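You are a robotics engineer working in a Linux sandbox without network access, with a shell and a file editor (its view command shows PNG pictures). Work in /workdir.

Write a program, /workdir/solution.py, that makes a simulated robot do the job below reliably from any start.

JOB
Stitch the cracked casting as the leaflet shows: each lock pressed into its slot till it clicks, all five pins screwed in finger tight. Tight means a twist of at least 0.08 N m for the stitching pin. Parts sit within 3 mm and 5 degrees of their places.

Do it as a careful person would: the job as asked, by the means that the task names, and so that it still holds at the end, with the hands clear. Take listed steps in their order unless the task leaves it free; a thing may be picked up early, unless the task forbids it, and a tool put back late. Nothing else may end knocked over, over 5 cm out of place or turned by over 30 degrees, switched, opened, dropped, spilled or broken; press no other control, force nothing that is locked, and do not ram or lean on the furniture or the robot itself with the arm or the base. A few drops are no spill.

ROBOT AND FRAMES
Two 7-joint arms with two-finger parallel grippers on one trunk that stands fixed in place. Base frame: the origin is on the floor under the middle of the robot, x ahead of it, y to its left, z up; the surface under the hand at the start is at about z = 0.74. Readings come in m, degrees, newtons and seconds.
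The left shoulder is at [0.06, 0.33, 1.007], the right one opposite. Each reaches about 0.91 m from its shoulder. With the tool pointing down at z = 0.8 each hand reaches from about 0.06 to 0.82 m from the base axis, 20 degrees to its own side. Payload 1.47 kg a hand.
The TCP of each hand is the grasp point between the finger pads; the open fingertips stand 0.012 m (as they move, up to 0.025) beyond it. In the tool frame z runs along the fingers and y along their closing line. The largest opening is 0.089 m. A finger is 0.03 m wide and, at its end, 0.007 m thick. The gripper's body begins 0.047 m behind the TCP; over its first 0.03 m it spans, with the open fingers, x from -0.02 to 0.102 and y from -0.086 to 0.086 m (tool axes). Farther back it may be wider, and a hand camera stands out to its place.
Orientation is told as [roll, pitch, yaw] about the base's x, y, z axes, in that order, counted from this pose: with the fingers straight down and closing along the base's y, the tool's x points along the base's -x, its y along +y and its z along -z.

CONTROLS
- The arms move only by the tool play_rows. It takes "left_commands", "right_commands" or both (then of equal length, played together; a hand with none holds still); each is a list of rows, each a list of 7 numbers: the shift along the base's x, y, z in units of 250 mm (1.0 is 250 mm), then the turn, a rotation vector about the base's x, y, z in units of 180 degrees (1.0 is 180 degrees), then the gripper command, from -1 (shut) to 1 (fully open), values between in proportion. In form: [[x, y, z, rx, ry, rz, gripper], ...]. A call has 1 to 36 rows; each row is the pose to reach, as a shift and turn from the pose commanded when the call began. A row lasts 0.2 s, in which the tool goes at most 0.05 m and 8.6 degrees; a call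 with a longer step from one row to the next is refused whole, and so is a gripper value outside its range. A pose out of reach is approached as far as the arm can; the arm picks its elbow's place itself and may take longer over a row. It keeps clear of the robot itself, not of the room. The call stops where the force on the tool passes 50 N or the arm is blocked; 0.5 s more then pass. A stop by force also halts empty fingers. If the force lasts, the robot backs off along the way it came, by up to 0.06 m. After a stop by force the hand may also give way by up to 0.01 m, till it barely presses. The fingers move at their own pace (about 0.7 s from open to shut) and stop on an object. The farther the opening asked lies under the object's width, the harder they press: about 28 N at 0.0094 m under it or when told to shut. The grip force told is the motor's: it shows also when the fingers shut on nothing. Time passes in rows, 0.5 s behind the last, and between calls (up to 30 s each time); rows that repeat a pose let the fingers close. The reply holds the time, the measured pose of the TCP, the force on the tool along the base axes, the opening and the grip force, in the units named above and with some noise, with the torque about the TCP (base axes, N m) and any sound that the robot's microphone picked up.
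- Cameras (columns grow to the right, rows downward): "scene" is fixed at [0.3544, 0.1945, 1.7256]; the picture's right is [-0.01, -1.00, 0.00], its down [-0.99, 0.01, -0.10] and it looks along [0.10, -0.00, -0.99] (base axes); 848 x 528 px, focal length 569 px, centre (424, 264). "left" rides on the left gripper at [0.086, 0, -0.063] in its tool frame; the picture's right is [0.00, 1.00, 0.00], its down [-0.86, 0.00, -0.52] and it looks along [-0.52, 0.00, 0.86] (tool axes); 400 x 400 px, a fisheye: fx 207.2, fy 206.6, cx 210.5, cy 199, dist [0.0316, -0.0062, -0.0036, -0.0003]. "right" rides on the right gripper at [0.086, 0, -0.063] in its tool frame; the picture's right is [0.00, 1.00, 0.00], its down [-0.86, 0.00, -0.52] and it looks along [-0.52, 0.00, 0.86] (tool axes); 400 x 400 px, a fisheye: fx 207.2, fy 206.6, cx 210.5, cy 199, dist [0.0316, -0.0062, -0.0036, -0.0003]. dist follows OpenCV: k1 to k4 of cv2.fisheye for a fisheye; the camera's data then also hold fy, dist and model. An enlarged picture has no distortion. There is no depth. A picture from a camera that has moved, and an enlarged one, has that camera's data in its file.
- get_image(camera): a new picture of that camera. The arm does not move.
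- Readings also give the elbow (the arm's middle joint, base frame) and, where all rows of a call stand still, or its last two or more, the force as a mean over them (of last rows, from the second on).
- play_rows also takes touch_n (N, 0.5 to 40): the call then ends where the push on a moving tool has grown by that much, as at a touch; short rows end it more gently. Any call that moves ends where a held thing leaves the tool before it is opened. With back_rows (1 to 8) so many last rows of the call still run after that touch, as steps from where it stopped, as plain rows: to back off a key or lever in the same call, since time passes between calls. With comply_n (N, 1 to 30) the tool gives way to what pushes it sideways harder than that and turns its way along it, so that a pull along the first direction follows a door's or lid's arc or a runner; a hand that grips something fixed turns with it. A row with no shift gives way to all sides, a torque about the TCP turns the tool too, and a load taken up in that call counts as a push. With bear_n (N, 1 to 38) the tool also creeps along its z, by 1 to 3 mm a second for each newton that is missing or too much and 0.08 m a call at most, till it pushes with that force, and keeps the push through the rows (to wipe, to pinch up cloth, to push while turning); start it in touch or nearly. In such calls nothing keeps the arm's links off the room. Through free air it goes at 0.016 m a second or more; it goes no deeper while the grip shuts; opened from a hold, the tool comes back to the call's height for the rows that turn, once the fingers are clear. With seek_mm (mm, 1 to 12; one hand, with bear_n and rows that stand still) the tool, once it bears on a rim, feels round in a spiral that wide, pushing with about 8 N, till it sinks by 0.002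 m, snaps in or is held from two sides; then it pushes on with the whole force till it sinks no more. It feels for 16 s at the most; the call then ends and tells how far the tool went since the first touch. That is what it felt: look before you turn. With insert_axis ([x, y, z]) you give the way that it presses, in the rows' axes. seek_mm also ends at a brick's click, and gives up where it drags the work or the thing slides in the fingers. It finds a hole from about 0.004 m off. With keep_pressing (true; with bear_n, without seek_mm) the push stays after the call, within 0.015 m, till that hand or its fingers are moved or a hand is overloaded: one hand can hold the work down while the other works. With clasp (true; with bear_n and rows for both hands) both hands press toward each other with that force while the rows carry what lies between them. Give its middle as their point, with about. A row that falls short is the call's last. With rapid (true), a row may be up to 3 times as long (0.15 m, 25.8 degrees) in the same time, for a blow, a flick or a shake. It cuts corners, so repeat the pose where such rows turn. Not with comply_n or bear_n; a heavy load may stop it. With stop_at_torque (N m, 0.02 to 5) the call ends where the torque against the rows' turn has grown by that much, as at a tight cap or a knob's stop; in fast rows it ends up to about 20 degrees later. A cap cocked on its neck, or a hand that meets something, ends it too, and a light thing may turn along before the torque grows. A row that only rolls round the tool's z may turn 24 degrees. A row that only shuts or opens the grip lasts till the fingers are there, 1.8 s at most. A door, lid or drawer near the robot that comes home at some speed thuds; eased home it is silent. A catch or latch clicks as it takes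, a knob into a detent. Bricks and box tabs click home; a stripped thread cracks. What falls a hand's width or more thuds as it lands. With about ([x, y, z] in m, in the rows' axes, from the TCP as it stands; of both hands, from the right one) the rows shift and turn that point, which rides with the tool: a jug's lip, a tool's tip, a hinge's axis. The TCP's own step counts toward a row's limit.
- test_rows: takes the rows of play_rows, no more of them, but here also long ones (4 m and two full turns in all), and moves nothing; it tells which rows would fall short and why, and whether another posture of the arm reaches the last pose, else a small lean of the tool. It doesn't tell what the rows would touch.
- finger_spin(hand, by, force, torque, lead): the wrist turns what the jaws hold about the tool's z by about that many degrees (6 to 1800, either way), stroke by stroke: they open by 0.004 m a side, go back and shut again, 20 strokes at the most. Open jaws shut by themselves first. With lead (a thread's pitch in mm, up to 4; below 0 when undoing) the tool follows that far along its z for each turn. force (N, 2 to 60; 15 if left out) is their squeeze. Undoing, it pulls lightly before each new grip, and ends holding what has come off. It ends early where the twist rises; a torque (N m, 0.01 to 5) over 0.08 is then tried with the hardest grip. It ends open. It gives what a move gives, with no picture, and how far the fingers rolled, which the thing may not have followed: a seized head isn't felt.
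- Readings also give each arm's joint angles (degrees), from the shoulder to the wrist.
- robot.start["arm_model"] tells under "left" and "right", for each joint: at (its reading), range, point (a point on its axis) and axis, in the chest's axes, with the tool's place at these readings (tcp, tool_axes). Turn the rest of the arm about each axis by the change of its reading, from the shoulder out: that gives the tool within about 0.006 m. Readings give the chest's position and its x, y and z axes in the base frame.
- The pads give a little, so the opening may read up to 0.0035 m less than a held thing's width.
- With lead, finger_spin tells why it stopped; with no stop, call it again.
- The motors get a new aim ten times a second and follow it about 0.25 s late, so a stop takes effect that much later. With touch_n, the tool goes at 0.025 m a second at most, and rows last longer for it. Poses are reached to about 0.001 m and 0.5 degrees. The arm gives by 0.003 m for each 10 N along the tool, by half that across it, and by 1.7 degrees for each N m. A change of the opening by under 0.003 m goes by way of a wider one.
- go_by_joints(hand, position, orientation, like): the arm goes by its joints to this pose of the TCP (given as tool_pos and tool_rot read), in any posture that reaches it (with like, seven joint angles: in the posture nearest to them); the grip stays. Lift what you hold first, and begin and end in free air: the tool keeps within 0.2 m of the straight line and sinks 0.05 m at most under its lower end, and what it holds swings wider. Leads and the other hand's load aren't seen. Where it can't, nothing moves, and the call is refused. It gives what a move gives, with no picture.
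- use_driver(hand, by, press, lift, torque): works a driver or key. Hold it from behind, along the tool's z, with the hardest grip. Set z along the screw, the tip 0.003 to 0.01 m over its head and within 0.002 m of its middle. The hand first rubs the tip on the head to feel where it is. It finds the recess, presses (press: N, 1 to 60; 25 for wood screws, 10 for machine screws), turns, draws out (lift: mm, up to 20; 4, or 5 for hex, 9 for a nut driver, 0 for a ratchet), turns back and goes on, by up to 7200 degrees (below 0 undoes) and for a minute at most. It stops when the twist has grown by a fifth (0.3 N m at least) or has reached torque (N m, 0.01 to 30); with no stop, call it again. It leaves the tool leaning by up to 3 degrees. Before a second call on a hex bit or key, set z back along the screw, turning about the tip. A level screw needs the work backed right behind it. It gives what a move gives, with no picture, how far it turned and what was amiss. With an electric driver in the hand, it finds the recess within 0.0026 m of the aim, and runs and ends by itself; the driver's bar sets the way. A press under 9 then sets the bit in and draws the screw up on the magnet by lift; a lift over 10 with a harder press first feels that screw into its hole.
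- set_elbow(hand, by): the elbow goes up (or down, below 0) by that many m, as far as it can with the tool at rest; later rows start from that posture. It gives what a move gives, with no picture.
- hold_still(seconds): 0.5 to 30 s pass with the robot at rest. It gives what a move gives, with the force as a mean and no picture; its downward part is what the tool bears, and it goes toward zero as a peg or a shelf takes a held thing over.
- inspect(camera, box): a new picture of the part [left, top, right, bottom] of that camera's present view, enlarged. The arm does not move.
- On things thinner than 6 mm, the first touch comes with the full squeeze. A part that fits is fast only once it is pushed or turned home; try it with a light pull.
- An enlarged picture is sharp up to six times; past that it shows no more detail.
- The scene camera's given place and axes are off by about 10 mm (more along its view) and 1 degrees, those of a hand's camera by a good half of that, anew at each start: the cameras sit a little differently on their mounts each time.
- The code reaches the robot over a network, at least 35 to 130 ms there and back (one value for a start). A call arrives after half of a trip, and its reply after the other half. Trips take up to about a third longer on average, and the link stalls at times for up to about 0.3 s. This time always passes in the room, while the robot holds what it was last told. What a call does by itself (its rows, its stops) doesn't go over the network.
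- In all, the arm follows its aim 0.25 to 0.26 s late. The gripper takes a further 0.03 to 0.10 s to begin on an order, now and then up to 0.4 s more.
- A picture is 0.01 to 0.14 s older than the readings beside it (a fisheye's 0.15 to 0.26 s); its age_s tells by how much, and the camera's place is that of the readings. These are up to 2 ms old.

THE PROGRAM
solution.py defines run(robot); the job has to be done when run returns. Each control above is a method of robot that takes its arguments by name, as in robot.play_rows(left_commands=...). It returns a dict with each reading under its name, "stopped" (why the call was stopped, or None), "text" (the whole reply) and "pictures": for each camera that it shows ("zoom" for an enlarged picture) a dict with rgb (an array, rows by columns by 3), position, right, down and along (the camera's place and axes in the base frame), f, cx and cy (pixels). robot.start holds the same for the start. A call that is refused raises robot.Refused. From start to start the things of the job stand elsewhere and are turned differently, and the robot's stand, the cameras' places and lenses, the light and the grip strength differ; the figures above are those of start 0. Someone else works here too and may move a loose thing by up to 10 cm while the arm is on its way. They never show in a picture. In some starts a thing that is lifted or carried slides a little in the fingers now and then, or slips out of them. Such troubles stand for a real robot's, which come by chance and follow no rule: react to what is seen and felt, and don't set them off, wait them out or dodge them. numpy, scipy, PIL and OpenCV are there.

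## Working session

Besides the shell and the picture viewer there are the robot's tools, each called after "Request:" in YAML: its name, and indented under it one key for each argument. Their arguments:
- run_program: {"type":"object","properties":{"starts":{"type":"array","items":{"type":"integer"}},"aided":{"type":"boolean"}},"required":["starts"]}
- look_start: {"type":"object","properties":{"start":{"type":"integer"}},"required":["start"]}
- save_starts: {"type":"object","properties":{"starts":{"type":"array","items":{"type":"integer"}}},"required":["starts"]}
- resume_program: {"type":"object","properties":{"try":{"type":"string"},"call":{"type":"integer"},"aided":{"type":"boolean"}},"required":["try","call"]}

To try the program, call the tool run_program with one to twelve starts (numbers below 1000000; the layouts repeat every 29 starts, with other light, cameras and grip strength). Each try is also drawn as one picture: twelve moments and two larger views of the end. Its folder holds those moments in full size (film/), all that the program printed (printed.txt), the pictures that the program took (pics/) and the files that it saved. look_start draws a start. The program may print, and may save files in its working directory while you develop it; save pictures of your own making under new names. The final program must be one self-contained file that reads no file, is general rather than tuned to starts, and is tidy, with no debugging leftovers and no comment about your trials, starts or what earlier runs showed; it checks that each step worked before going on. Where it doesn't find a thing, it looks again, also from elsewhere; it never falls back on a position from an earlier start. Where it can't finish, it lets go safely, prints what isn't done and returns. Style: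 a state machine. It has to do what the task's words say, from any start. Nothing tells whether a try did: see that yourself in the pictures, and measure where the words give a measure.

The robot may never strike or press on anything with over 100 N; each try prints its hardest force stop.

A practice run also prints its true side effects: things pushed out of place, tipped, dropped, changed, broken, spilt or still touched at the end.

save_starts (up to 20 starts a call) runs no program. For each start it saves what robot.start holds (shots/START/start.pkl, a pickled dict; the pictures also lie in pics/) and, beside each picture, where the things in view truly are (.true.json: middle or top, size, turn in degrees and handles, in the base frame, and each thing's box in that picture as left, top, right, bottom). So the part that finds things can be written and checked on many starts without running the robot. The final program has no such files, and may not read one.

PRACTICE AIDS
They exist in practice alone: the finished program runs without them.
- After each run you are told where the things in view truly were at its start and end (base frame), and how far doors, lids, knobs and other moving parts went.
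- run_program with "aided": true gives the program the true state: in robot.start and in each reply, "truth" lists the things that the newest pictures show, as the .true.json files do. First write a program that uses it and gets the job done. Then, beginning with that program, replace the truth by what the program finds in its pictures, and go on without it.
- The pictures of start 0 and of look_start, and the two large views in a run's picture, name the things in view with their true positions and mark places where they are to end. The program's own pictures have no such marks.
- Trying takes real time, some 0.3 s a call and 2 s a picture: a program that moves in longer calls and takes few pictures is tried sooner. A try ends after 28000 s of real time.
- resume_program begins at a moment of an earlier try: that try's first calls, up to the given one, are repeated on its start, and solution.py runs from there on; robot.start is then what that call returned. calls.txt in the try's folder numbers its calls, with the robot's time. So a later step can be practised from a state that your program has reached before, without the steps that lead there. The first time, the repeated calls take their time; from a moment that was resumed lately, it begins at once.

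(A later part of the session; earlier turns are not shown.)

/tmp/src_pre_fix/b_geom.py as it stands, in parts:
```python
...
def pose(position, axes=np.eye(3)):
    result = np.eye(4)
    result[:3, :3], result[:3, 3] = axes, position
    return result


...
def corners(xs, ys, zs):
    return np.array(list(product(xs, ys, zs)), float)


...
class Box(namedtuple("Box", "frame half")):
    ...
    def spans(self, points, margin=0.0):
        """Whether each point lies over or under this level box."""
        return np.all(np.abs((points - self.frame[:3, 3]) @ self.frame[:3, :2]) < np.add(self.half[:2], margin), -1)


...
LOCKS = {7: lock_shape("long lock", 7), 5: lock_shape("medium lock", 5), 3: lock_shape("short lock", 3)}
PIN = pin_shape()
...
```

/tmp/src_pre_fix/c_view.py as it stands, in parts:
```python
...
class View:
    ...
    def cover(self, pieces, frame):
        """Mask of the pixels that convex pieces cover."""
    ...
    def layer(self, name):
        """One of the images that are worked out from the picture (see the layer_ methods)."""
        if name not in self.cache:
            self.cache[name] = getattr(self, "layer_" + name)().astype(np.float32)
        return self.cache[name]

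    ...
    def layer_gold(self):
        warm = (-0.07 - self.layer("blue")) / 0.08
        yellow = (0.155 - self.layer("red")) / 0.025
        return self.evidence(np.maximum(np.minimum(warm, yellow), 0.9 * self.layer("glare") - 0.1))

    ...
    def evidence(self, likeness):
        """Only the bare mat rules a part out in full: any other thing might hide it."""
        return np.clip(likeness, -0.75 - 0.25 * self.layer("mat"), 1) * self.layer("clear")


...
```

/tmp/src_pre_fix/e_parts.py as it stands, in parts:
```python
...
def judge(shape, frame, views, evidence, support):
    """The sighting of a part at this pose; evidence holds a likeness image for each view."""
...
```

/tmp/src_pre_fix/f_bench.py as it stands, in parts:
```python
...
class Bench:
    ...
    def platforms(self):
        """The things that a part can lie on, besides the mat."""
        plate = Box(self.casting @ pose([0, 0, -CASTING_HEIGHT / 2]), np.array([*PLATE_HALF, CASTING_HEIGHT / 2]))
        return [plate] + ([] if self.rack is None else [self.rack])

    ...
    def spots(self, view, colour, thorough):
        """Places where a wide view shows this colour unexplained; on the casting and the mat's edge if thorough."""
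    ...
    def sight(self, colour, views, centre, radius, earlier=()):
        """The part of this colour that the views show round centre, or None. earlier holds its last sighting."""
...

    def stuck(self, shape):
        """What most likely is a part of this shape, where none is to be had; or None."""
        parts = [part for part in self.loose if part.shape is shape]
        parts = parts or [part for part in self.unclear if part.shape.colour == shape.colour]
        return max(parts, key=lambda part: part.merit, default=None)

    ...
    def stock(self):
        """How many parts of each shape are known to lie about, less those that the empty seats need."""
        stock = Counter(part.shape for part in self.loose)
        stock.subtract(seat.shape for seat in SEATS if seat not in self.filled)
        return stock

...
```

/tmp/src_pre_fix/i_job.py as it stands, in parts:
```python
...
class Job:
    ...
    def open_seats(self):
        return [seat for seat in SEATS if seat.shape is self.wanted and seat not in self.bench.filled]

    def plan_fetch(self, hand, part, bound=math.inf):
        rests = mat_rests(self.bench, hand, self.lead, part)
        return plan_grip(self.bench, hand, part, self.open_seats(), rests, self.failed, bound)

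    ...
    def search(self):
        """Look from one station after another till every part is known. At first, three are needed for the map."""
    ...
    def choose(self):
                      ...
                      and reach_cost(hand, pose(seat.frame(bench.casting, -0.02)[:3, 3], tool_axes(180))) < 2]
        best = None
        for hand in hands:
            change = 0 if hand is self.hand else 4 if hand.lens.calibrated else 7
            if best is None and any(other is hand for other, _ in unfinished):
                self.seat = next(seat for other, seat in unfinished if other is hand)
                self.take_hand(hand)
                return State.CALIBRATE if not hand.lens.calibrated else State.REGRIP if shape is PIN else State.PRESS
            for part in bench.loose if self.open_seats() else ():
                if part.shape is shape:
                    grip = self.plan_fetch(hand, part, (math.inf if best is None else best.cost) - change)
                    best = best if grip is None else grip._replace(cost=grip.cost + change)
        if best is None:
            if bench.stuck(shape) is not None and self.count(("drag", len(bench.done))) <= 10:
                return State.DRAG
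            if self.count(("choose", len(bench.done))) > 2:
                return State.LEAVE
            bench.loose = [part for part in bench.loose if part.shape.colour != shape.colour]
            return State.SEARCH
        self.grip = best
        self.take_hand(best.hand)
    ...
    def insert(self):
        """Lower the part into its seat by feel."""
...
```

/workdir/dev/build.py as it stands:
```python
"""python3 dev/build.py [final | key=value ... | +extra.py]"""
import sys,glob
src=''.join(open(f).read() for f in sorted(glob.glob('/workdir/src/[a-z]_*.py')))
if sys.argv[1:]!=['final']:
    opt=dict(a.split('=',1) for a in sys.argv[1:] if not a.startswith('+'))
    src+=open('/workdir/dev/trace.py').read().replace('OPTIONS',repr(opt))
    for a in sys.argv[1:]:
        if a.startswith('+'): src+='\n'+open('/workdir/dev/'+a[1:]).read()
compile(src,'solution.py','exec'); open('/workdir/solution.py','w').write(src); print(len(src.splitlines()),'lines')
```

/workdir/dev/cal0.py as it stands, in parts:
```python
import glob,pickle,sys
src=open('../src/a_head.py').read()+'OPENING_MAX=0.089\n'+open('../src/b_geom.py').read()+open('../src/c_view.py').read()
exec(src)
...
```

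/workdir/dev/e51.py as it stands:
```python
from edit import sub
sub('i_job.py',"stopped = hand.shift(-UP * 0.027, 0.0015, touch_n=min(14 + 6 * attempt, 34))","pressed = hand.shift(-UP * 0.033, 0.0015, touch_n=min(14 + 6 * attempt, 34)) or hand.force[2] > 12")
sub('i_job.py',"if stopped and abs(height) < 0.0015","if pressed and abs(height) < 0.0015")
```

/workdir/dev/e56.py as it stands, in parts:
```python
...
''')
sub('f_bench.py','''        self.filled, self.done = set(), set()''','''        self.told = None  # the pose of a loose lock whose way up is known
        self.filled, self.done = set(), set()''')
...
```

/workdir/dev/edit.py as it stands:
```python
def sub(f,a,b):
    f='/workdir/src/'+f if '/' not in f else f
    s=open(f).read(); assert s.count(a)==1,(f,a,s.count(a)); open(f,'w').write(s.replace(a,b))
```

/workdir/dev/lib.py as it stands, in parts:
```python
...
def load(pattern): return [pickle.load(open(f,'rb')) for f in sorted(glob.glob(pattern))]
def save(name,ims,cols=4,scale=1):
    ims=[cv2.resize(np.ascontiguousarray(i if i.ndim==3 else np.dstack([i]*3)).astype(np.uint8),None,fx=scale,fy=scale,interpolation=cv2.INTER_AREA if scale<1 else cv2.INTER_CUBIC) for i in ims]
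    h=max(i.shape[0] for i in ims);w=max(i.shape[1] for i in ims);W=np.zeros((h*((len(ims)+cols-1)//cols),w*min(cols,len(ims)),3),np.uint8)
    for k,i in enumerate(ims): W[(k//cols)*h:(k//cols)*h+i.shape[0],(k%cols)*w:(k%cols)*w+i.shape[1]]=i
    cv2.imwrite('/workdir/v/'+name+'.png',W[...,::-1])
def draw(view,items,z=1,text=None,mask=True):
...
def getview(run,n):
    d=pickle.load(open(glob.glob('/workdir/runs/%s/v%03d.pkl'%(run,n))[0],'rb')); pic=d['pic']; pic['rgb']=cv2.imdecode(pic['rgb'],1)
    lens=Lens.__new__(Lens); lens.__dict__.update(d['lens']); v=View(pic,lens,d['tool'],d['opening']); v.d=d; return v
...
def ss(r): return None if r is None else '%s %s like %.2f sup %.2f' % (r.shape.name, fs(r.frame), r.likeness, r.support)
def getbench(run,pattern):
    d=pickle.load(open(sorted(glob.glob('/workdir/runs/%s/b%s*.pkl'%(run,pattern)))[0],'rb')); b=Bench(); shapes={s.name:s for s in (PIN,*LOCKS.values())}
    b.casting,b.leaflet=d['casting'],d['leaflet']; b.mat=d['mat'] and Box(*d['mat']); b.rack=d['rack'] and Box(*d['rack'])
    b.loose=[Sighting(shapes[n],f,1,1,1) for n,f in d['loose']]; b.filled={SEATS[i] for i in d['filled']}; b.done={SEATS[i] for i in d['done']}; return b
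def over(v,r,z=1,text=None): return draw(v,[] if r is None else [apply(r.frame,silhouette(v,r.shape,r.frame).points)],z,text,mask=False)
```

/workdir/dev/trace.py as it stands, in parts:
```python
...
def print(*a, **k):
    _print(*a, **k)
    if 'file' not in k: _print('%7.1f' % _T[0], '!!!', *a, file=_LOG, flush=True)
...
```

View /workdir/v/s3a.png

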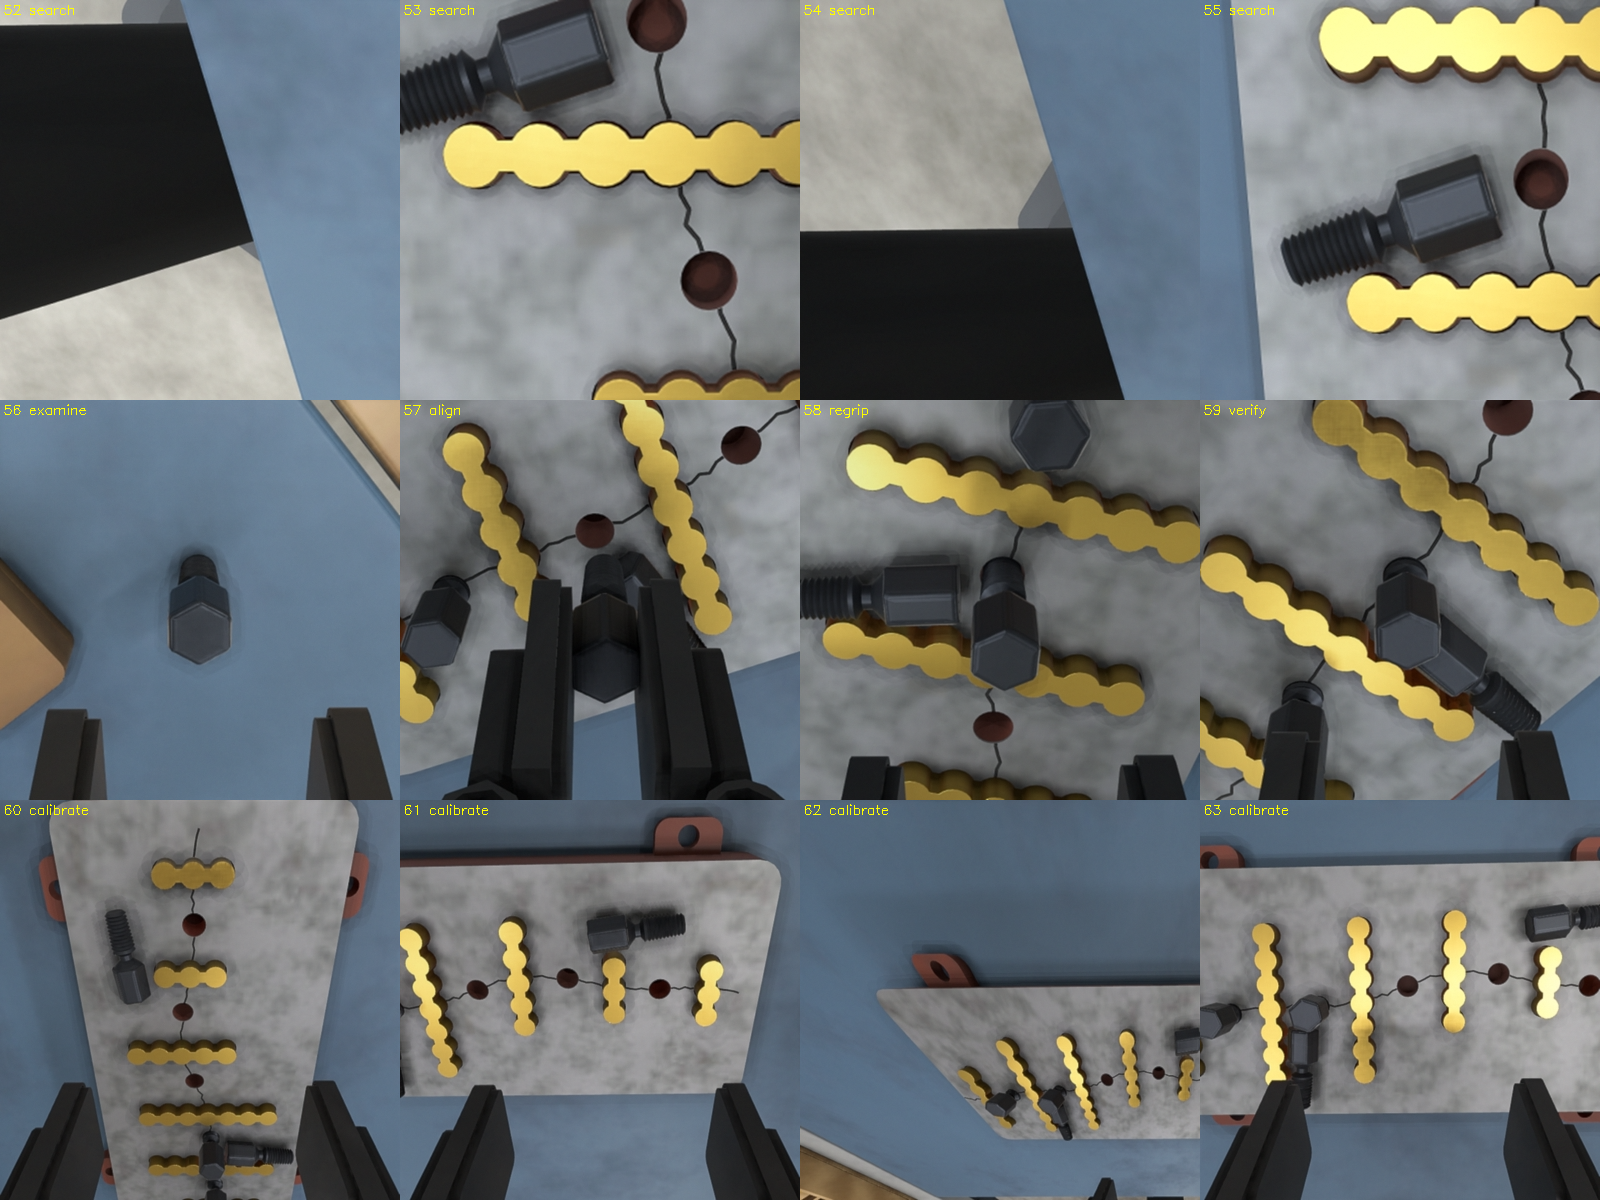

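```bash
cd /workdir; sed -n '440,540p' runs/027_start3/log.txt | cut -c1-250
```

```text
  453.4 == SEARCH left call 294 done 7
  459.2    296 l play_ 25  [0.6299, 0.0093, 0.9317] [0.3, 10.0, -90.1] w 0.0889 F [0.0, 0.1, -0.1] Mz -0.02 j7 120/122 
  460.2    297 l hold_   [0.6295, 0.0093, 0.9313] [0.3, 10.0, -90.1] w 0.0889 F [0.1, -0.4, -0.6] Mz 0.01 j7 120/122 
  461.3    298 l hold_   [0.6295, 0.0093, 0.9312] [0.3, 10.0, -90.1] w 0.0889 F [0.3, 0.5, -0.2] Mz 0.02 j7 120/122 
  461.3    look 50 call 299 None
  461.3    look 51 call 300 [ 0.703 -0.112  0.755]
  461.3    locate (None, '') 0.0s
  461.3    locate (None, '') 0.0s
  461.3    look 52 call 301 [0.411 0.037 0.755]
  461.3    locate (None, '') 0.0s
  461.3    locate (None, '') 0.0s
  461.3    look 53 call 302 [0.62  0.08  0.755]
  461.3    locate (None, '') 0.4s
  461.3    locate (None, '') 0.4s
  461.3    look 54 call 303 [0.406 0.089 0.755]
  461.3    locate (None, '') 0.0s
  461.3    locate (None, '') 0.0s
  461.3    look 55 call 304 [0.604 0.106 0.755]
  461.3    locate ('pin (0.6118 0.1068 0.7722|90.0 0.0 106.9) like 0.65 sup 0.69', 'TRUE stitch err [ 0.5 -0.7  0.2] yaw 75.0 tilt 90') 0.4s
  461.3    locate ('pin (0.6118 0.1068 0.7722|90.0 0.0 106.9) like 0.65 sup 0.69', 'TRUE stitch err [ 0.5 -0.7  0.2] yaw 75.0 tilt 90') 0.4s
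  461.3    map casting (0.6320 0.0703 0.7660|0.0 0.0 -0.0) leaflet (0.7919 0.0695 0.7400|0.0 0.0 0.0) rack (0.6433 -0.1620 0.7490|0.0 0.0 176.8) mat ('(0.6960 0.0919 0.7400|0.0 0.0 -0.2)', array([0.296, 0.374, 0.   ])) missing []
  461.3 == CHOOSE left call 304 done 7
  461.3    grip left pin (0.5531 -0.2405 0.7710|0.0 0.0 20.7) like 0.72 sup 0.93 cost 8.1 width 0.0125 open 0.029 pitch 12 bank 0 held [-0.   0.  20.9] cpu 4.9
  461.3 == EXAMINE left call 304 done 7
  476.1    306 l play_ 18  [0.5501, -0.2373, 0.8574] [-0.4, 12.1, 140.5] w 0.0288 F [0.5, 0.0, -0.1] Mz -0.02 j7 17/11 
  477.1    307 l hold_   [0.55, -0.2371, 0.857] [-0.3, 12.1, 140.7] w 0.0288 F [-0.1, 0.0, 0.5] Mz 0.01 j7 17/11 
  478.2    308 l hold_   [0.55, -0.2371, 0.857] [-0.3, 12.1, 140.7] w 0.0288 F [0.0, -0.7, 0.0] Mz 0.0 j7 17/11 
  478.2    look 56 call 309 [ 0.553 -0.241  0.759]
  478.2    locate ('pin (0.5544 -0.2398 0.7709|0.0 0.0 20.0) like 0.92 sup 0.99', 'TRUE stitch err [0.4 0.2 0.2] yaw 51.0 tilt 0') 0.1s
  478.2    grip left pin (0.5544 -0.2398 0.7709|0.0 0.0 20.0) like 0.92 sup 0.99 cost 7.0 width 0.0125 open 0.029 pitch 12 bank 0 held [ 0.   0.  20.9] cpu 2.9
  478.2 == PICK left call 309 done 7
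  484.3    310 l play_ 14 {'touch_n': 6} [0.5508, -0.2387, 0.7907] [0.2, 12.1, 140.3] w 0.0288 F [0.2, 0.2, 0.9] Mz 0.01 j7 17/10 
  485.1    311 l play_ 1  [0.551, -0.2367, 0.7924] [-0.1, 11.6, 139.7] w 0.0288 F [-0.3, 0.0, -0.2] Mz 0.0 j7 16/9 
  486.1    312 l play_ 1  [0.5511, -0.2366, 0.7923] [-0.2, 11.6, 139.7] w 0.0132 F [0.1, -0.9, -0.1] Mz -0.01 j7 16/10 
  488.3    313 l play_ 4  [0.5514, -0.2361, 0.8574] [-0.2, 11.6, 139.7] w 0.0132 F [0.4, -0.3, -0.3] Mz -0.02 j7 15/9 
  488.3 == CARRY left call 313 done 7
  491.6    315 l play_ 9  [0.6213, 0.1133, 0.8366] [0.3, 12.2, 159.9] w 0.0132 F [0.4, 0.2, 0.4] Mz -0.04 j7 6/1 
  491.6    place pin 2 cost 5.5 (0.6236 0.1139 0.8133|180.0 -12.0 -20.0)
  491.6 == ALIGN left call 315 done 7
  492.7    316 l hold_   [0.6213, 0.1135, 0.8365] [0.3, 12.2, 159.9] w 0.0132 F [-0.3, 0.7, -0.8] Mz 0.01 j7 6/1 
  492.7    look 57 call 317 [0.626 0.112 0.793]
  492.7    locate_held ('pin (0.6257 0.1118 0.8151|-0.3 0.2 40.1) like 0.05 sup 0.80', 'moved', [-0.0, -0.0, 0.0], [0.1, -0.1, -0.3], 'TRUE stitch err [-0.3  0.7 -0.6] yaw 71.0 tilt 1') 0.1s
  492.7    refit_casting ([-0.17, 0.05, 0.0], np.float64(0.08)) 0.1s
  492.7    place pin 2 cost 5.4 (0.6234 0.1140 0.8134|180.0 -12.1 -20.2)
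  492.7 == INSERT left call 317 done 7
  495.2    318 l play_ 4 {'touch_n': 5} [0.6253, 0.1149, 0.8216] [-0.2, 12.2, 159.8] w 0.0132 F [-0.3, -0.3, -0.2] Mz 0.01 j7 7/1 
  496.0    319 l play_ 1  [0.6239, 0.1132, 0.8209] [-0.2, 12.1, 159.8] w 0.0132 F [0.3, -0.1, 0.0] Mz -0.02 j7 8/1 
  496.7    320 l play_ 1  [0.623, 0.1137, 0.8209] [0.3, 12.1, 159.8] w 0.0132 F [0.3, 0.0, -0.7] Mz 0.0 j7 7/1 
  497.5    321 l play_ 1  [0.6232, 0.1137, 0.8219] [0.3, 12.1, 159.9] w 0.0132 F [-0.4, 0.4, -0.2] Mz -0.01 j7 7/1 
  500.5    322 l play_ 12 {'touch_n': 9} [0.6234, 0.1138, 0.8135] [-0.2, 12.0, 159.8] w 0.0132 F [-2.1, 0.5, 4.5] Mz -0.01 j7 8/1 
  501.3    323 l play_ 1  [0.6234, 0.1138, 0.8135] [-0.2, 12.0, 159.8] w 0.0132 F [-0.9, 0.5, 3.0] Mz -0.02 j7 8/1 
  502.3    324 l play_ 1  [0.6233, 0.1138, 0.8122] [-0.2, 12.0, 159.8] w 0.0228 F [0.4, -0.5, 0.7] Mz 0.0 j7 8/1 
  503.4    325 l play_ 3  [0.6232, 0.1135, 0.8522] [-0.2, 12.0, 159.8] w 0.0228 F [0.1, 0.2, -0.2] Mz 0.0 j7 7/1 
  503.4 == CHOOSE left call 325 done 7
  503.4 == REGRIP left call 325 done 7
  507.7    327 l play_ 17  [0.6279, 0.1127, 0.868] [0.3, 0.0, -74.8] w 0.0301 F [0.6, -0.6, 0.5] Mz -0.01 j7 122/126 
  508.8    328 l hold_   [0.6279, 0.1122, 0.8681] [0.3, 0.0, -75.0] w 0.0301 F [-0.7, 0.1, -0.6] Mz 0.03 j7 122/126 
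  509.8    329 l hold_   [0.6279, 0.1122, 0.8682] [0.3, 0.0, -75.0] w 0.0301 F [0.0, 0.0, 0.0] Mz -0.02 j7 122/126 
  509.8    look 58 call 330 [0.628 0.112 0.778]
  509.8    refit_casting ([0.22, -0.05, 0.0], np.float64(-0.12)) 0.1s
  509.8    locate_seated ('pin (0.6281 0.1122 0.7918|0.0 0.0 -17.2) like 0.67 sup 1.00', 'TRUE stitch err [0.1 0.2 0. ] yaw 70.0 tilt 0') 0.3s
  511.3    332 l play_ 1  [0.6284, 0.1121, 0.837] [-0.3, -0.2, -77.3] w 0.0301 F [0.3, -0.3, -0.2] Mz 0.0 j7 119/124 
  513.2    333 l play_ 6 {'touch_n': 6} [0.6281, 0.1126, 0.8121] [0.0, 0.2, -77.3] w 0.0301 F [0.1, 0.3, -0.2] Mz -0.01 j7 119/124 
  514.2    334 l play_ 1  [0.6279, 0.1126, 0.8119] [0.0, 0.2, -77.3] w 0.0131 F [-0.6, 0.2, 0.6] Mz -0.01 j7 119/124 
  514.2 == SCREW left call 334 done 7
  517.4    335 l play_ 13 {'stop_at_torque': 0.06} [0.6276, 0.1125, 0.8107] [0.0, 0.1, -0.9] w 0.0131 F [-0.2, -2.9, -0.5] Mz 0.01 j7 -140/-160 
  518.9    336 l play_ 1  [0.6275, 0.1126, 0.812] [0.0, 0.1, -1.0] w 0.0237 F [0.0, 0.3, -0.9] Mz 0.0 j7 -140/-160 
  522.4    337 l play_ 15  [0.6289, 0.113, 0.8108] [0.3, 0.1, -60.9] w 0.0237 F [0.2, -0.4, 1.1] Mz 0.03 j7 134/140 
  523.4    338 l play_ 1  [0.6281, 0.1122, 0.8109] [0.0, 0.0, -60.9] w 0.0132 F [-2.6, -2.4, 0.8] Mz 0.0 j7 134/140 
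  526.6    339 l play_ 13 {'stop_at_torque': 0.06} [0.6281, 0.1123, 0.8096] [0.2, 0.0, -0.2] w 0.0128 F [-0.6, -2.2, -0.3] Mz 0.01 j7 -139/-159 
  527.6    340 l play_ 1  [0.6287, 0.1131, 0.8099] [0.2, 0.0, -0.1] w 0.0238 F [-0.4, -0.8, 0.5] Mz 0.01 j7 -139/-159 
  531.1    341 l play_ 15  [0.6276, 0.1115, 0.809] [-0.1, -0.1, -59.8] w 0.0238 F [0.3, 0.2, -0.7] Mz 0.02 j7 134/141 
  532.3    342 l play_ 1  [0.6283, 0.1114, 0.8096] [0.1, -0.2, -59.9] w 0.0132 F [2.4, 1.7, 0.2] Mz 0.02 j7 134/141 
  535.6    343 l play_ 13 {'stop_at_torque': 0.06} [0.6285, 0.1122, 0.8082] [0.0, -0.3, 0.9] w 0.0128 F [3.7, 1.9, 0.5] Mz -0.02 j7 -138/-158 
  536.6    344 l play_ 1  [0.6273, 0.1117, 0.8072] [0.2, 0.1, 0.8] w 0.0239 F [0.3, -0.1, 0.1] Mz 0.03 j7 -138/-158 
  540.2    345 l play_ 15  [0.6286, 0.1128, 0.8088] [-0.3, -0.3, -58.5] w 0.0239 F [-0.9, 0.1, 0.2] Mz 0.0 j7 135/142 
  541.2    346 l play_ 1  [0.6283, 0.1123, 0.8089] [-0.4, -0.3, -58.7] w 0.0132 F [-1.1, -2.0, 1.0] Mz 0.0 j7 135/142 
  544.5    347 l play_ 14 {'stop_at_torque': 0.06} [0.6279, 0.1122, 0.8079] [-0.2, -0.3, 1.1] w 0.0132 F [0.0, -0.6, -0.2] Mz 0.0 j7 -138/-158 
  545.5    348 l play_ 1  [0.628, 0.1123, 0.8079] [-0.2, -0.3, 1.1] w 0.0242 F [0.2, 0.4, 0.4] Mz 0.0 j7 -138/-158 
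  549.3    349 l play_ 15  [0.6289, 0.1128, 0.806] [0.0, 0.1, -58.8] w 0.0242 F [0.3, -0.4, -0.3] Mz -0.02 j7 135/142 
  550.4    350 l play_ 1  [0.6282, 0.1122, 0.8067] [-0.2, 0.1, -59.0] w 0.0131 F [-2.3, 0.0, 0.3] Mz 0.02 j7 135/142 
  553.8    351 l play_ 14 {'stop_at_torque': 0.06} [0.6281, 0.1123, 0.8053] [0.1, 0.3, 1.0] w 0.0129 F [-4.2, 0.3, 0.5] Mz 0.01 j7 -138/-158 
  554.8    352 l play_ 1  [0.6291, 0.1118, 0.8052] [0.1, 0.3, 1.0] w 0.0242 F [-0.5, 0.3, 0.5] Mz -0.01 j7 -138/-158 
  558.4    353 l play_ 15  [0.6279, 0.1127, 0.8058] [0.0, -0.2, -58.8] w 0.0242 F [0.4, -0.4, 0.1] Mz 0.01 j7 136/142 
  559.4    354 l play_ 1  [0.6277, 0.1127, 0.8064] [-0.1, -0.3, -58.7] w 0.0128 F [-0.7, 0.6, 0.1] Mz 0.02 j7 136/142 
  562.8    355 l play_ 14 {'stop_at_torque': 0.06} [0.6277, 0.1122, 0.8054] [-0.2, -0.1, 0.8] w 0.0128 F [1.0, -2.0, 0.4] Mz -0.04 j7 -138/-158 
  563.7    356 l play_ 1  [0.6272, 0.113, 0.8049] [-0.2, -0.1, 1.0] w 0.024 F [0.1, -0.6, -0.5] Mz 0.0 j7 -138/-158 
  567.3    357 l play_ 15  [0.6284, 0.1125, 0.8045] [-0.1, -0.2, -58.7] w 0.024 F [-0.2, -0.3, 0.4] Mz 0.0 j7 135/142 
  568.3    358 l play_ 1  [0.628, 0.112, 0.8045] [-0.1, -0.1, -58.8] w 0.013 F [-0.8, -1.0, 0.3] Mz 0.01 j7 135/142 
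  569.8    359 l play_ 14 {'stop_at_torque': 0.06} [0.6276, 0.1119, 0.8042] [0.0, -0.2, -128.0] w 0.013 F [-1.1, 0.5, 0.1] Mz 0.0 j7 72/73 ['stopped in row 5 (left hand): the torque grew by the amount asked; the commanded pose is now the measured one
  570.8    360 l play_ 1  [0.6277, 0.1119, 0.8043] [0.0, -0.2, -128.0] w 0.0239 F [-0.8, 0.3, 0.2] Mz 0.02 j7 72/73 
  587.5    361 l finge  {'by': 360, 'lead': 1.5, 'torque': 0.15} [0.628, 0.1121, 0.8041] [0.2, -0.6, 130.3] w 0.0199 F [-0.1, 0.4, 0.7] Mz -0.01 j7 -21/-29 ['fingers rolled: 155.0', 'strokes: 3', 'stopped: the twist at the wrist rose to the torque as
  588.5    362 l play_ 1  [0.628, 0.1121, 0.8041] [0.2, -0.6, 130.3] w 0.0262 F [1.0, -0.7, -0.3] Mz -0.01 j7 -21/-29 
  589.6    363 l play_ 3  [0.628, 0.1128, 0.8587] [0.2, -0.5, 130.3] w 0.0262 F [-0.8, -0.8, 0.6] Mz 0.02 j7 -22/-29 
  589.6 == VERIFY left call 363 done 7
  590.7    364 l hold_   [0.628, 0.1128, 0.8583] [0.2, -0.6, 130.3] w 0.0262 F [1.0, -1.0, -0.5] Mz 0.0 j7 -22/-29 
  591.8    365 l hold_   [0.628, 0.1128, 0.8583] [0.2, -0.6, 130.3] w 0.0262 F [0.0, -0.8, 0.7] Mz 0.0 j7 -22/-29 
  591.8    look 59 call 366 [0.628 0.112 0.778]
  591.8    refit_casting ([-0.23, -0.1, 0.0], np.float64(0.01)) 0.1s
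  591.8    locate_seated ('pin (0.6277 0.1122 0.7835|0.0 0.0 12.1) like 0.43 sup 0.75', 'TRUE stitch err [-0.3  0.2 -0.3] yaw -139.0 tilt 0') 0.2s
  591.8 == CHOOSE left call 366 done 8
```

```bash
cd /workdir; cat > /tmp/e.py <<'E'
import sys; sys.path.insert(0,'dev')
from edit import sub
sub('f_bench.py','''    def stuck(self, shape):
        """What most likely is a part of this shape, where none is to be had; or None."""
        parts = [part for part in self.loose if part.shape is shape]
        parts = parts or [part for part in self.unclear if part.shape.colour == shape.colour]
''','''    def on_offer(self, shape):
        """The loose parts of this shape. One that lies on the casting is in the way, and has to be taken first."""
        parts = [part for part in self.loose if part.shape is shape]
        return [part for part in parts if self.platforms()[0].spans(part.middle)] or parts

    def stuck(self, shape):
        """What most likely is a part of this shape, where none is to be had; or None."""
        parts = self.on_offer(shape) or [part for part in self.unclear if part.shape.colour == shape.colour]
''')
sub('i_job.py','''            for part in bench.loose if self.open_seats() else ():
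                if part.shape is shape:
                    grip = self.plan_fetch(hand, part, (math.inf if best is None else best.cost) - change)
                    best = best if grip is None else grip._replace(cost=grip.cost + change)
''','''            for part in bench.on_offer(shape) if self.open_seats() else ():
                grip = self.plan_fetch(hand, part, (math.inf if best is None else best.cost) - change)
                best = best if grip is None else grip._replace(cost=grip.cost + change)
''')
E
python3 /tmp/e.py
cat > /tmp/a.py <<'E'
import sys; sys.path.insert(0,'dev')
from lib import *
ims=[]
for n in (37,38,48):
    v=getview('027_start1',n)
    ims.append(draw(v,[],1,'%d %s'%(n,v.d['state']),mask=False))
    ims.append(127+127*v.layer('gold'))
    h=v.layer('red')/np.maximum(-v.layer('blue'),0.03)
    ims.append(np.clip(255*h,0,255)*(v.layer('blue')<-0.07))
ims=[cv2.resize(i,(400,400)) for i in ims]
save('s1a',ims,3)
E
python3 /tmp/a.py
```

```text
(no output)
```

View /workdir/v/s1a.png

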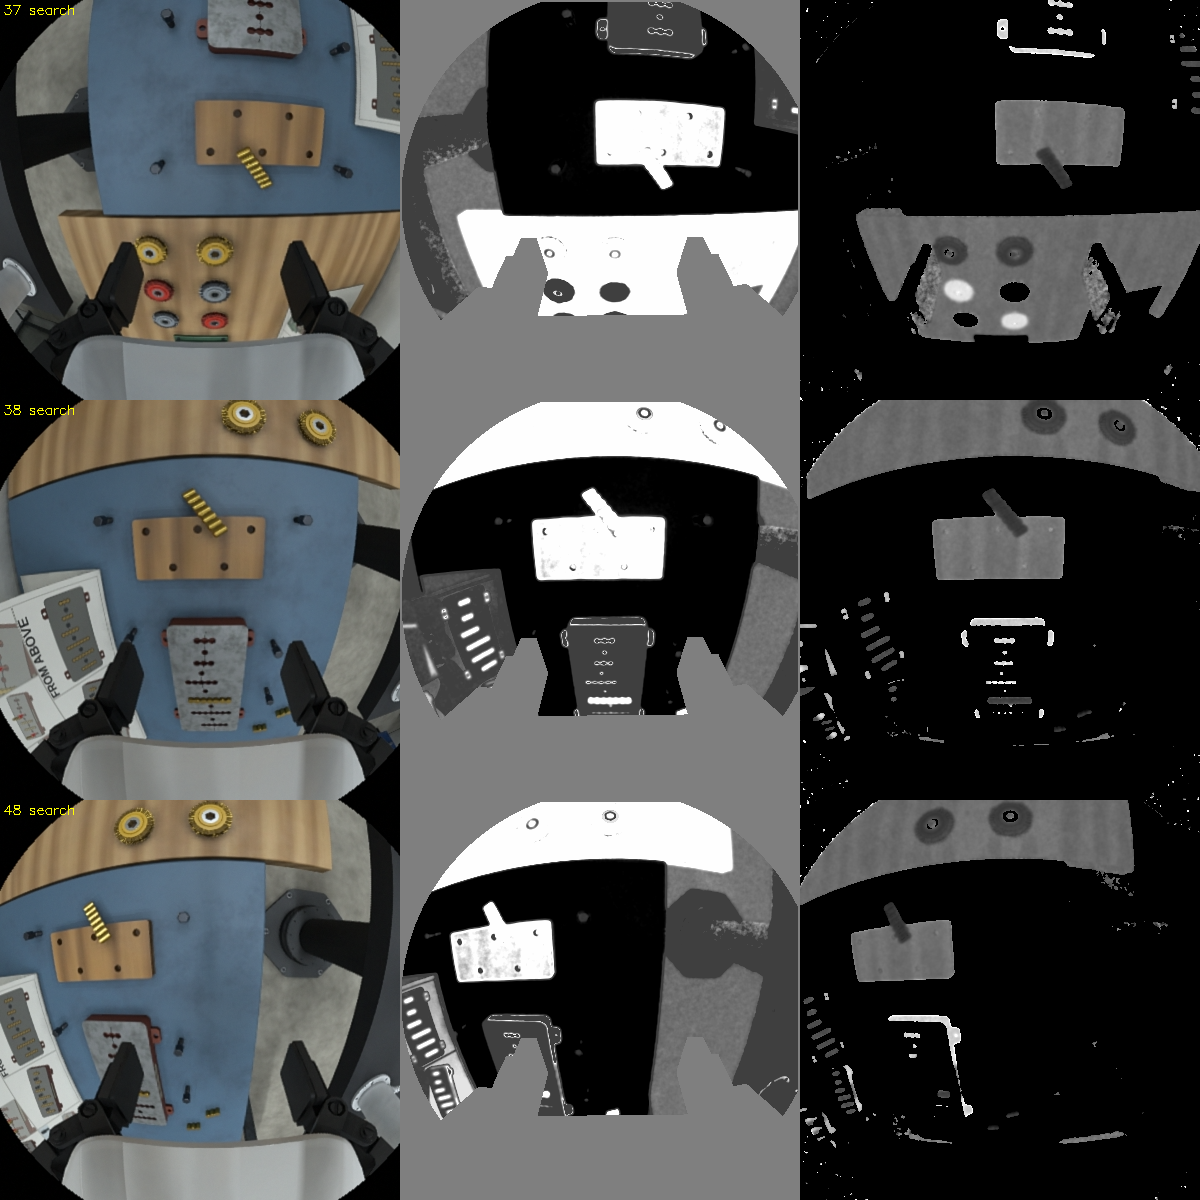

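```bash
cd /workdir; nproc; for r in $(ls runs | cut -d_ -f1 | sort -u); do echo -n "$r:$(ls runs/${r}_*/v*.pkl 2>/dev/null | wc -l) "; done; echo
cat > dev/t50.py <<'E'
import sys; sys.path.insert(0,'/workdir/dev')
from lib import *
import re
from multiprocessing import Pool
def job(run):
    try: b=getbench(run,'*_choose')
    except Exception: return None
    G=[];W=[];GZ=[]
    if b.rack is None: return None
    for n in range(1,45):
        try: v=getview(run,n)
        except Exception: break
        if v.d['state'] not in('search',) : 
            if v.d['state']=='examine': break
            continue
        def px(m):
            m=cv2.erode(m,np.ones((3,3),np.uint8))*v.layer('clear')>0
            return np.c_[v.layer('red')[m],-v.layer('blue')[m],v.layer('rgb')[0][m]]
        W.append(px(v.cover([corners((-.075,.075),(-.03,.03),[0.009])],b.rack.frame)))
        for p in b.loose:
            if p.shape is not PIN: (G if v.dist is not None else GZ).append(px(v.cover(p.shape.pieces,p.frame)))
    return run,[np.vstack(x) if x else np.zeros((0,3)) for x in (G,GZ,W)]
if __name__=='__main__':
    runs=sorted({f.split('/')[-2] for f in glob.glob('/workdir/runs/0[12]*/v001.pkl')})
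    R=[r for r in Pool(4).map(job,runs) if r]
    pickle.dump(R,open('/tmp/hue.pk','wb')); print(len(R))
E
time python3 dev/t50.py
```

```text
2
003:0 004:0 005:0 006:0 007:0 008:0 009:0 010:0 011:94 012:954 013:599 014:0 015:604 016:866 017:397 018:1042 019:1004 020:851 021:0 022:499 023:0 024:47 025:47 026:727 027:1531 
83
real	0m8.990s
user	0m16.185s
sys	0m0.940s
```

```bash
cd /workdir; cat > /tmp/a.py <<'E'
import pickle,numpy as np,cv2
R=pickle.load(open('/tmp/hue.pk','rb'))
im=np.zeros((500,900,3),np.uint8)
rows=[]
for run,(G,GZ,W) in R:
    s=run
    for X,c in ((W,2),(G,0),(GZ,1)):
        if len(X)==0: s+='   -'; continue
        Y=X[np.random.default_rng(0).integers(len(X),size=400)]
        u=np.clip((Y[:,1]+0.1)*1000,0,899).astype(int); w=np.clip(450-Y[:,0]*2000,0,499).astype(int)
        np.add.at(im[...,c],(w,u),60)
    def q(X):
        X=X[X[:,1]>0.12]
        return np.percentile(X[:,0]/X[:,1],[5,50,95]) if len(X)>10 else np.full(3,np.nan)
    rows.append(np.r_[q(G),q(GZ),q(W)])
rows=np.array(rows); np.set_printoptions(precision=2,suppress=True)
print(np.nanmin(rows,0));print(np.nanmedian(rows,0));print(np.nanmax(rows,0))
cv2.line(im,(100,450),(900,450-int(0.8*0.34*2000)),(255,255,255),1)
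cv2.imwrite('/workdir/v/hue.png',cv2.dilate(im,np.ones((2,2)))*2)
E
python3 /tmp/a.py
```

```text
[-0.22  0.1   0.23 -0.27  0.07  0.22  0.38  0.4   0.45]
[ 0.03  0.2   0.24 -0.07  0.2   0.23  0.4   0.43  0.48]
[0.11 0.23 0.26 0.05 0.22 0.24 0.41 0.45 0.52]
```

View /workdir/v/hue.png

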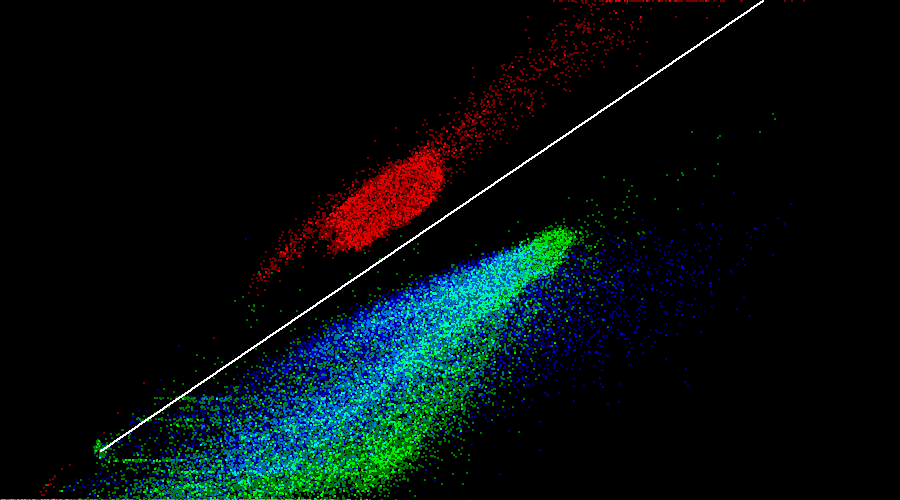

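```bash
cd /workdir; cat > dev/t51.py <<'E'
import sys; sys.path.insert(0,'/workdir/dev')
from lib import *
import re
from multiprocessing import Pool
SH={s.name:s for s in LOCKS.values()}
def new_gold(self):
    warm = (-0.07 - self.layer("blue")) / 0.08
    yellow = (0.01 - 0.3 * self.layer("blue") - self.layer("red")) / 0.02
    yellow = np.minimum(yellow,(0.155 - self.layer("red")) / 0.025)
    return self.evidence(np.maximum(np.minimum(warm, yellow), 0.9 * self.layer("glare") - 0.1))
def new2(self):
    warm = (-0.07 - self.layer("blue")) / 0.08
    yellow = (0.01 - 0.3 * self.layer("blue") - self.layer("red")) / 0.02
    return self.evidence(np.maximum(np.minimum(warm, yellow), 0.9 * self.layer("glare") - 0.1))
def job(run):
    out=[];n=None
    for l in open('/workdir/runs/%s/log.txt'%run):
        m=re.search(r' look (\d+) call',l)
        if m: n=int(m[1]); done=False
        m=re.search(r"(locate\w*) \('(\w+ lock) \((\S+) (\S+) (\S+)\|(\S+) (\S+) (\S+)\) like (\S+) sup ([\d.]+)",l)
        if m and not done and float(m[10])>0.5:
            done=True
            F=pose([float(m[i]) for i in (3,4,5)],Rotation.from_euler('xyz',[float(m[i]) for i in (6,7,8)],degrees=True).as_matrix())
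            try: v=getview(run,n)
            except Exception: continue
            out.append((run,n,m[1],v.d['state'],[judge(SH[m[2]],F,[v],[e],[1]).likeness for e in (v.layer('gold'),new_gold(v),new2(v))]))
    return out
if __name__=='__main__':
    runs=sorted({f.split('/')[-2] for f in glob.glob('/workdir/runs/0*/v001.pkl') if f.split('/')[-2]>='018'})
    R=sum(Pool(2).map(job,runs),[])
    for kind in sorted({r[2:4] for r in R}):
        X=np.array([r[4] for r in R if r[2:4]==kind]); print(kind,len(X),'p1',np.percentile(X,1,0).round(2),'med',np.median(X,0).round(2),'min',X.min(0).round(2))
    R.sort(key=lambda r:r[4][2]-r[4][0])
    for r in R[:12]: print(r[:4],np.round(r[4],2))
E
time python3 dev/t51.py
```

```text
('locate', 'examine') 699 p1 [0.62 0.61 0.61] med [0.86 0.86 0.87] min [-0.18 -0.18 -0.18]
('locate', 'search') 738 p1 [0.66 0.65 0.66] med [0.86 0.85 0.85] min [0.51 0.5  0.51]
('locate_held', 'align') 386 p1 [0.71 0.68 0.82] med [0.96 0.93 0.93] min [0.17 0.14 0.17]
('locate_seated', 'pull') 10 p1 [0.38 0.32 0.34] med [0.86 0.79 0.79] min [0.38 0.31 0.33]
('locate_seated', 'search') 5 p1 [-0.36 -0.5  -0.5 ] med [-0.36 -0.5  -0.5 ] min [-0.36 -0.5  -0.5 ]
('locate_seated', 'verify') 251 p1 [0.76 0.63 0.63] med [0.88 0.79 0.79] min [0.74 0.61 0.62]
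('026_start16', 85, 'locate_seated', 'search') [-0.33 -0.5  -0.5 ]
('027_start18', 115, 'locate_seated', 'verify') [0.81 0.64 0.64]
('027_start5', 100, 'locate_seated', 'verify') [0.81 0.65 0.65]
('020_start60', 57, 'locate_seated', 'verify') [0.79 0.63 0.63]
('020_start60', 60, 'locate_seated', 'verify') [0.79 0.63 0.63]
('026_start4', 65, 'locate_seated', 'verify') [0.86 0.71 0.71]
('018_start15', 399, 'locate_seated', 'search') [-0.35 -0.5  -0.5 ]
('019_start47', 42, 'locate_seated', 'verify') [0.79 0.64 0.65]
('019_start45', 47, 'locate_seated', 'verify') [0.78 0.64 0.64]
('019_start51', 37, 'locate_seated', 'verify') [0.89 0.75 0.75]
('019_start52', 72, 'locate_seated', 'search') [-0.36 -0.5  -0.5 ]
('026_start16', 107, 'locate_seated', 'search') [-0.36 -0.5  -0.5 ]
real	0m29.974s
user	0m48.935s
sys	0m3.347s
```

```bash
cd /workdir; cat > /tmp/e.py <<'E'
import sys; sys.path.insert(0,'dev')
from edit import sub
sub('c_view.py','''        yellow = (0.155 - self.layer("red")) / 0.025
''','''        yellow = (0.01 - 0.3 * self.layer("blue") - self.layer("red")) / 0.02  # wood and paint are redder
''')
E
python3 /tmp/e.py
ls runs/027_start1/b*; cat > /tmp/a.py <<'E'
import sys; sys.path.insert(0,'dev')
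from lib import *
ims=[]
name=sorted(glob.glob('/workdir/runs/027_start1/b*'))[-1].split('/')[-1][1:5]
for n in (37,38,48):
    b=getbench('027_start1',name)
    v=getview('027_start1',n)
    S=b.spots(v,'gold',True); print(n,np.round(S,3).tolist())
    r=None
    for s in S:
        if s[1]<-0.1:
            r=b.sight('gold',[v],s,0.022); print('  ',ss(r))
    ims.append(over(v,r,1,str(n))); ims.append(127+127*v.layer('gold'))
vs=[getview('027_start1',n) for n in (37,38)]
r=b.sight('gold',vs,r.middle,0.026); print(ss(r))
print([(t['name'],t['centre'],t['tilt']) for t in vs[0].d['truth'] if 'long' in t['name']])
save('s1a',ims,4)
E
python3 /tmp/a.py
```

```text
runs/027_start1/b0040_search.pkl
runs/027_start1/b0066_choose.pkl
runs/027_start1/b0078_recover.pkl
runs/027_start1/b0079_search.pkl
runs/027_start1/b0087_choose.pkl
runs/027_start1/b0112_choose.pkl
runs/027_start1/b0133_recover.pkl
runs/027_start1/b0134_search.pkl
runs/027_start1/b0212_search.pkl
runs/027_start1/b0294_choose.pkl
runs/027_start1/b0294_search.pkl
runs/027_start1/b0354_choose.pkl
runs/027_start1/b0354_search.pkl
runs/027_start1/b0431_choose.pkl
37 [[0.634, -0.061, 0.755]]
38 [[0.633, -0.06, 0.755]]
48 [[0.637, -0.059, 0.755]]Traceback (most recent call last):
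  File "/tmp/a.py", line 15, in <module>
    r=b.sight('gold',vs,r.middle,0.026); print(ss(r))
                        ^^^^^^^^
AttributeError: 'NoneType' object has no attribute 'middle'
```

View /workdir/v/s1a.png

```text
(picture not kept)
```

```bash
cd /workdir; sed -i 's/if s\[1\]<-0.1:/if 1:/; s/save(.s1a./save("s1b"/' /tmp/a.py; python3 /tmp/a.py
```

```text
37 [[0.634, -0.061, 0.755]]
   medium lock (0.6343 -0.0614 0.7630|90.0 -0.0 127.5) like 0.93 sup 0.64
38 [[0.633, -0.06, 0.755]]
   long lock (0.6337 -0.0622 0.7450|90.0 0.0 129.2) like 0.86 sup 0.62
48 [[0.637, -0.059, 0.755]]
   medium lock (0.6303 -0.0564 0.7629|90.0 0.0 116.9) like 0.86 sup 0.73
long lock (0.6340 -0.0611 0.7590|73.0 -25.5 128.6) like 0.87 sup 0.90
[('long stitching lock', [0.634, -0.061, 0.76], 107), ('long stitching lock', [0.63, 0.241, 0.765], 0)]
```

View /workdir/v/s1b.png

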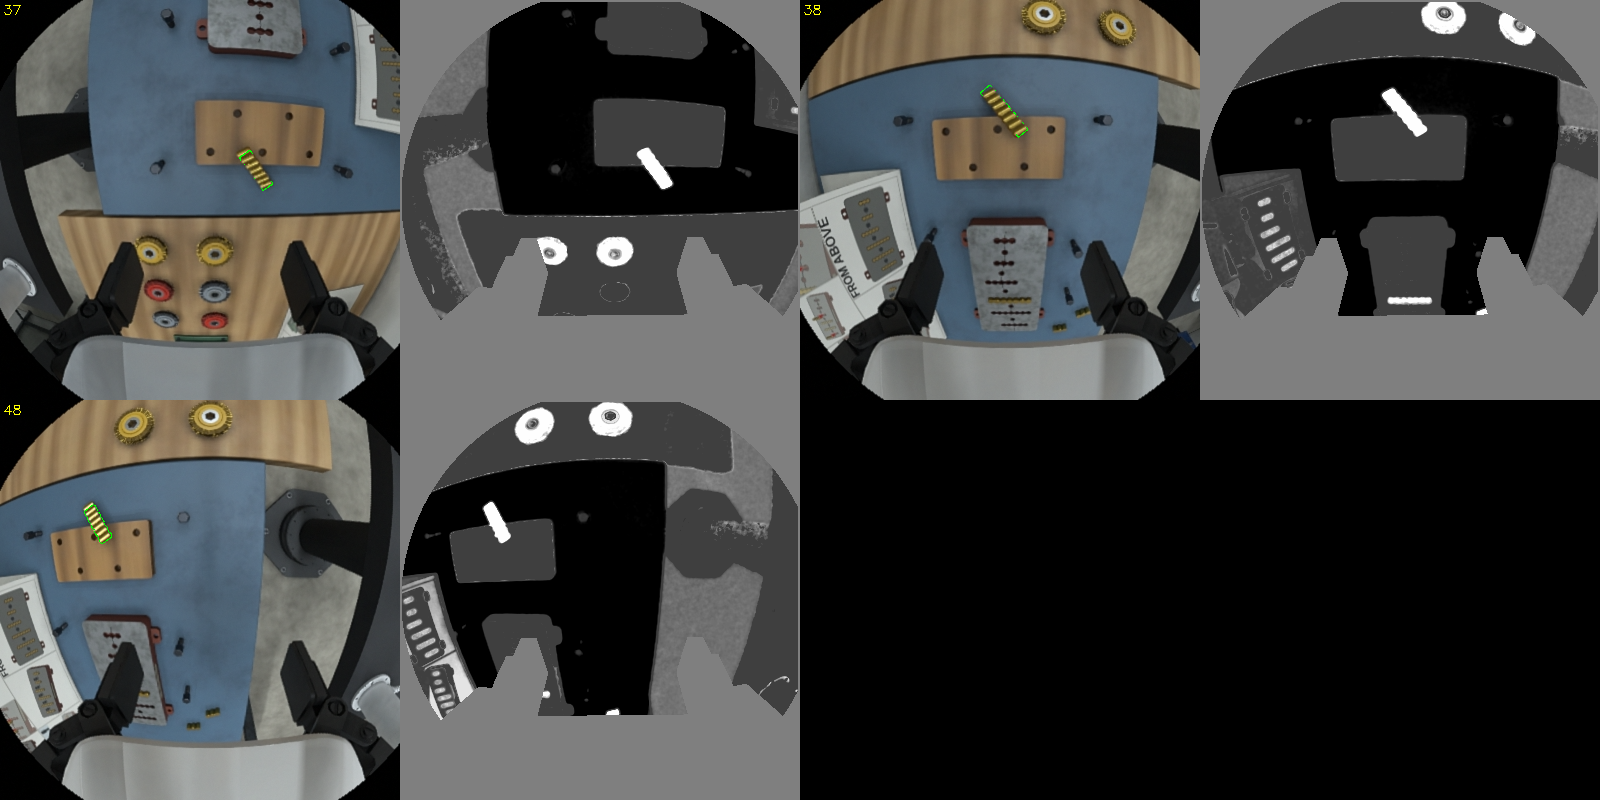

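```bash
cd /workdir; cat > /tmp/e.py <<'E'
import sys; sys.path.insert(0,'dev')
from edit import sub
sub('f_bench.py','''        parts = self.on_offer(shape) or [part for part in self.unclear if part.shape.colour == shape.colour]
''','''        odd = self.unclear + [part for part in self.loose if self.stock()[part.shape] > 0 and not part.stands_on_mat]
        parts = self.on_offer(shape) or [part for part in odd if part.shape.colour == shape.colour]
''')
E
python3 /tmp/e.py; python3 dev/build.py final; python3 dev/lint.py | head -20; awk 'length>120' solution.py | wc -l; grep -n "truth\|pickle\|open(" solution.py; cp -r src /tmp/src_028
```

```text
2177 lines
layer? layer_gold_edge
layer? layer_steel_edge
undefined set()
0
```

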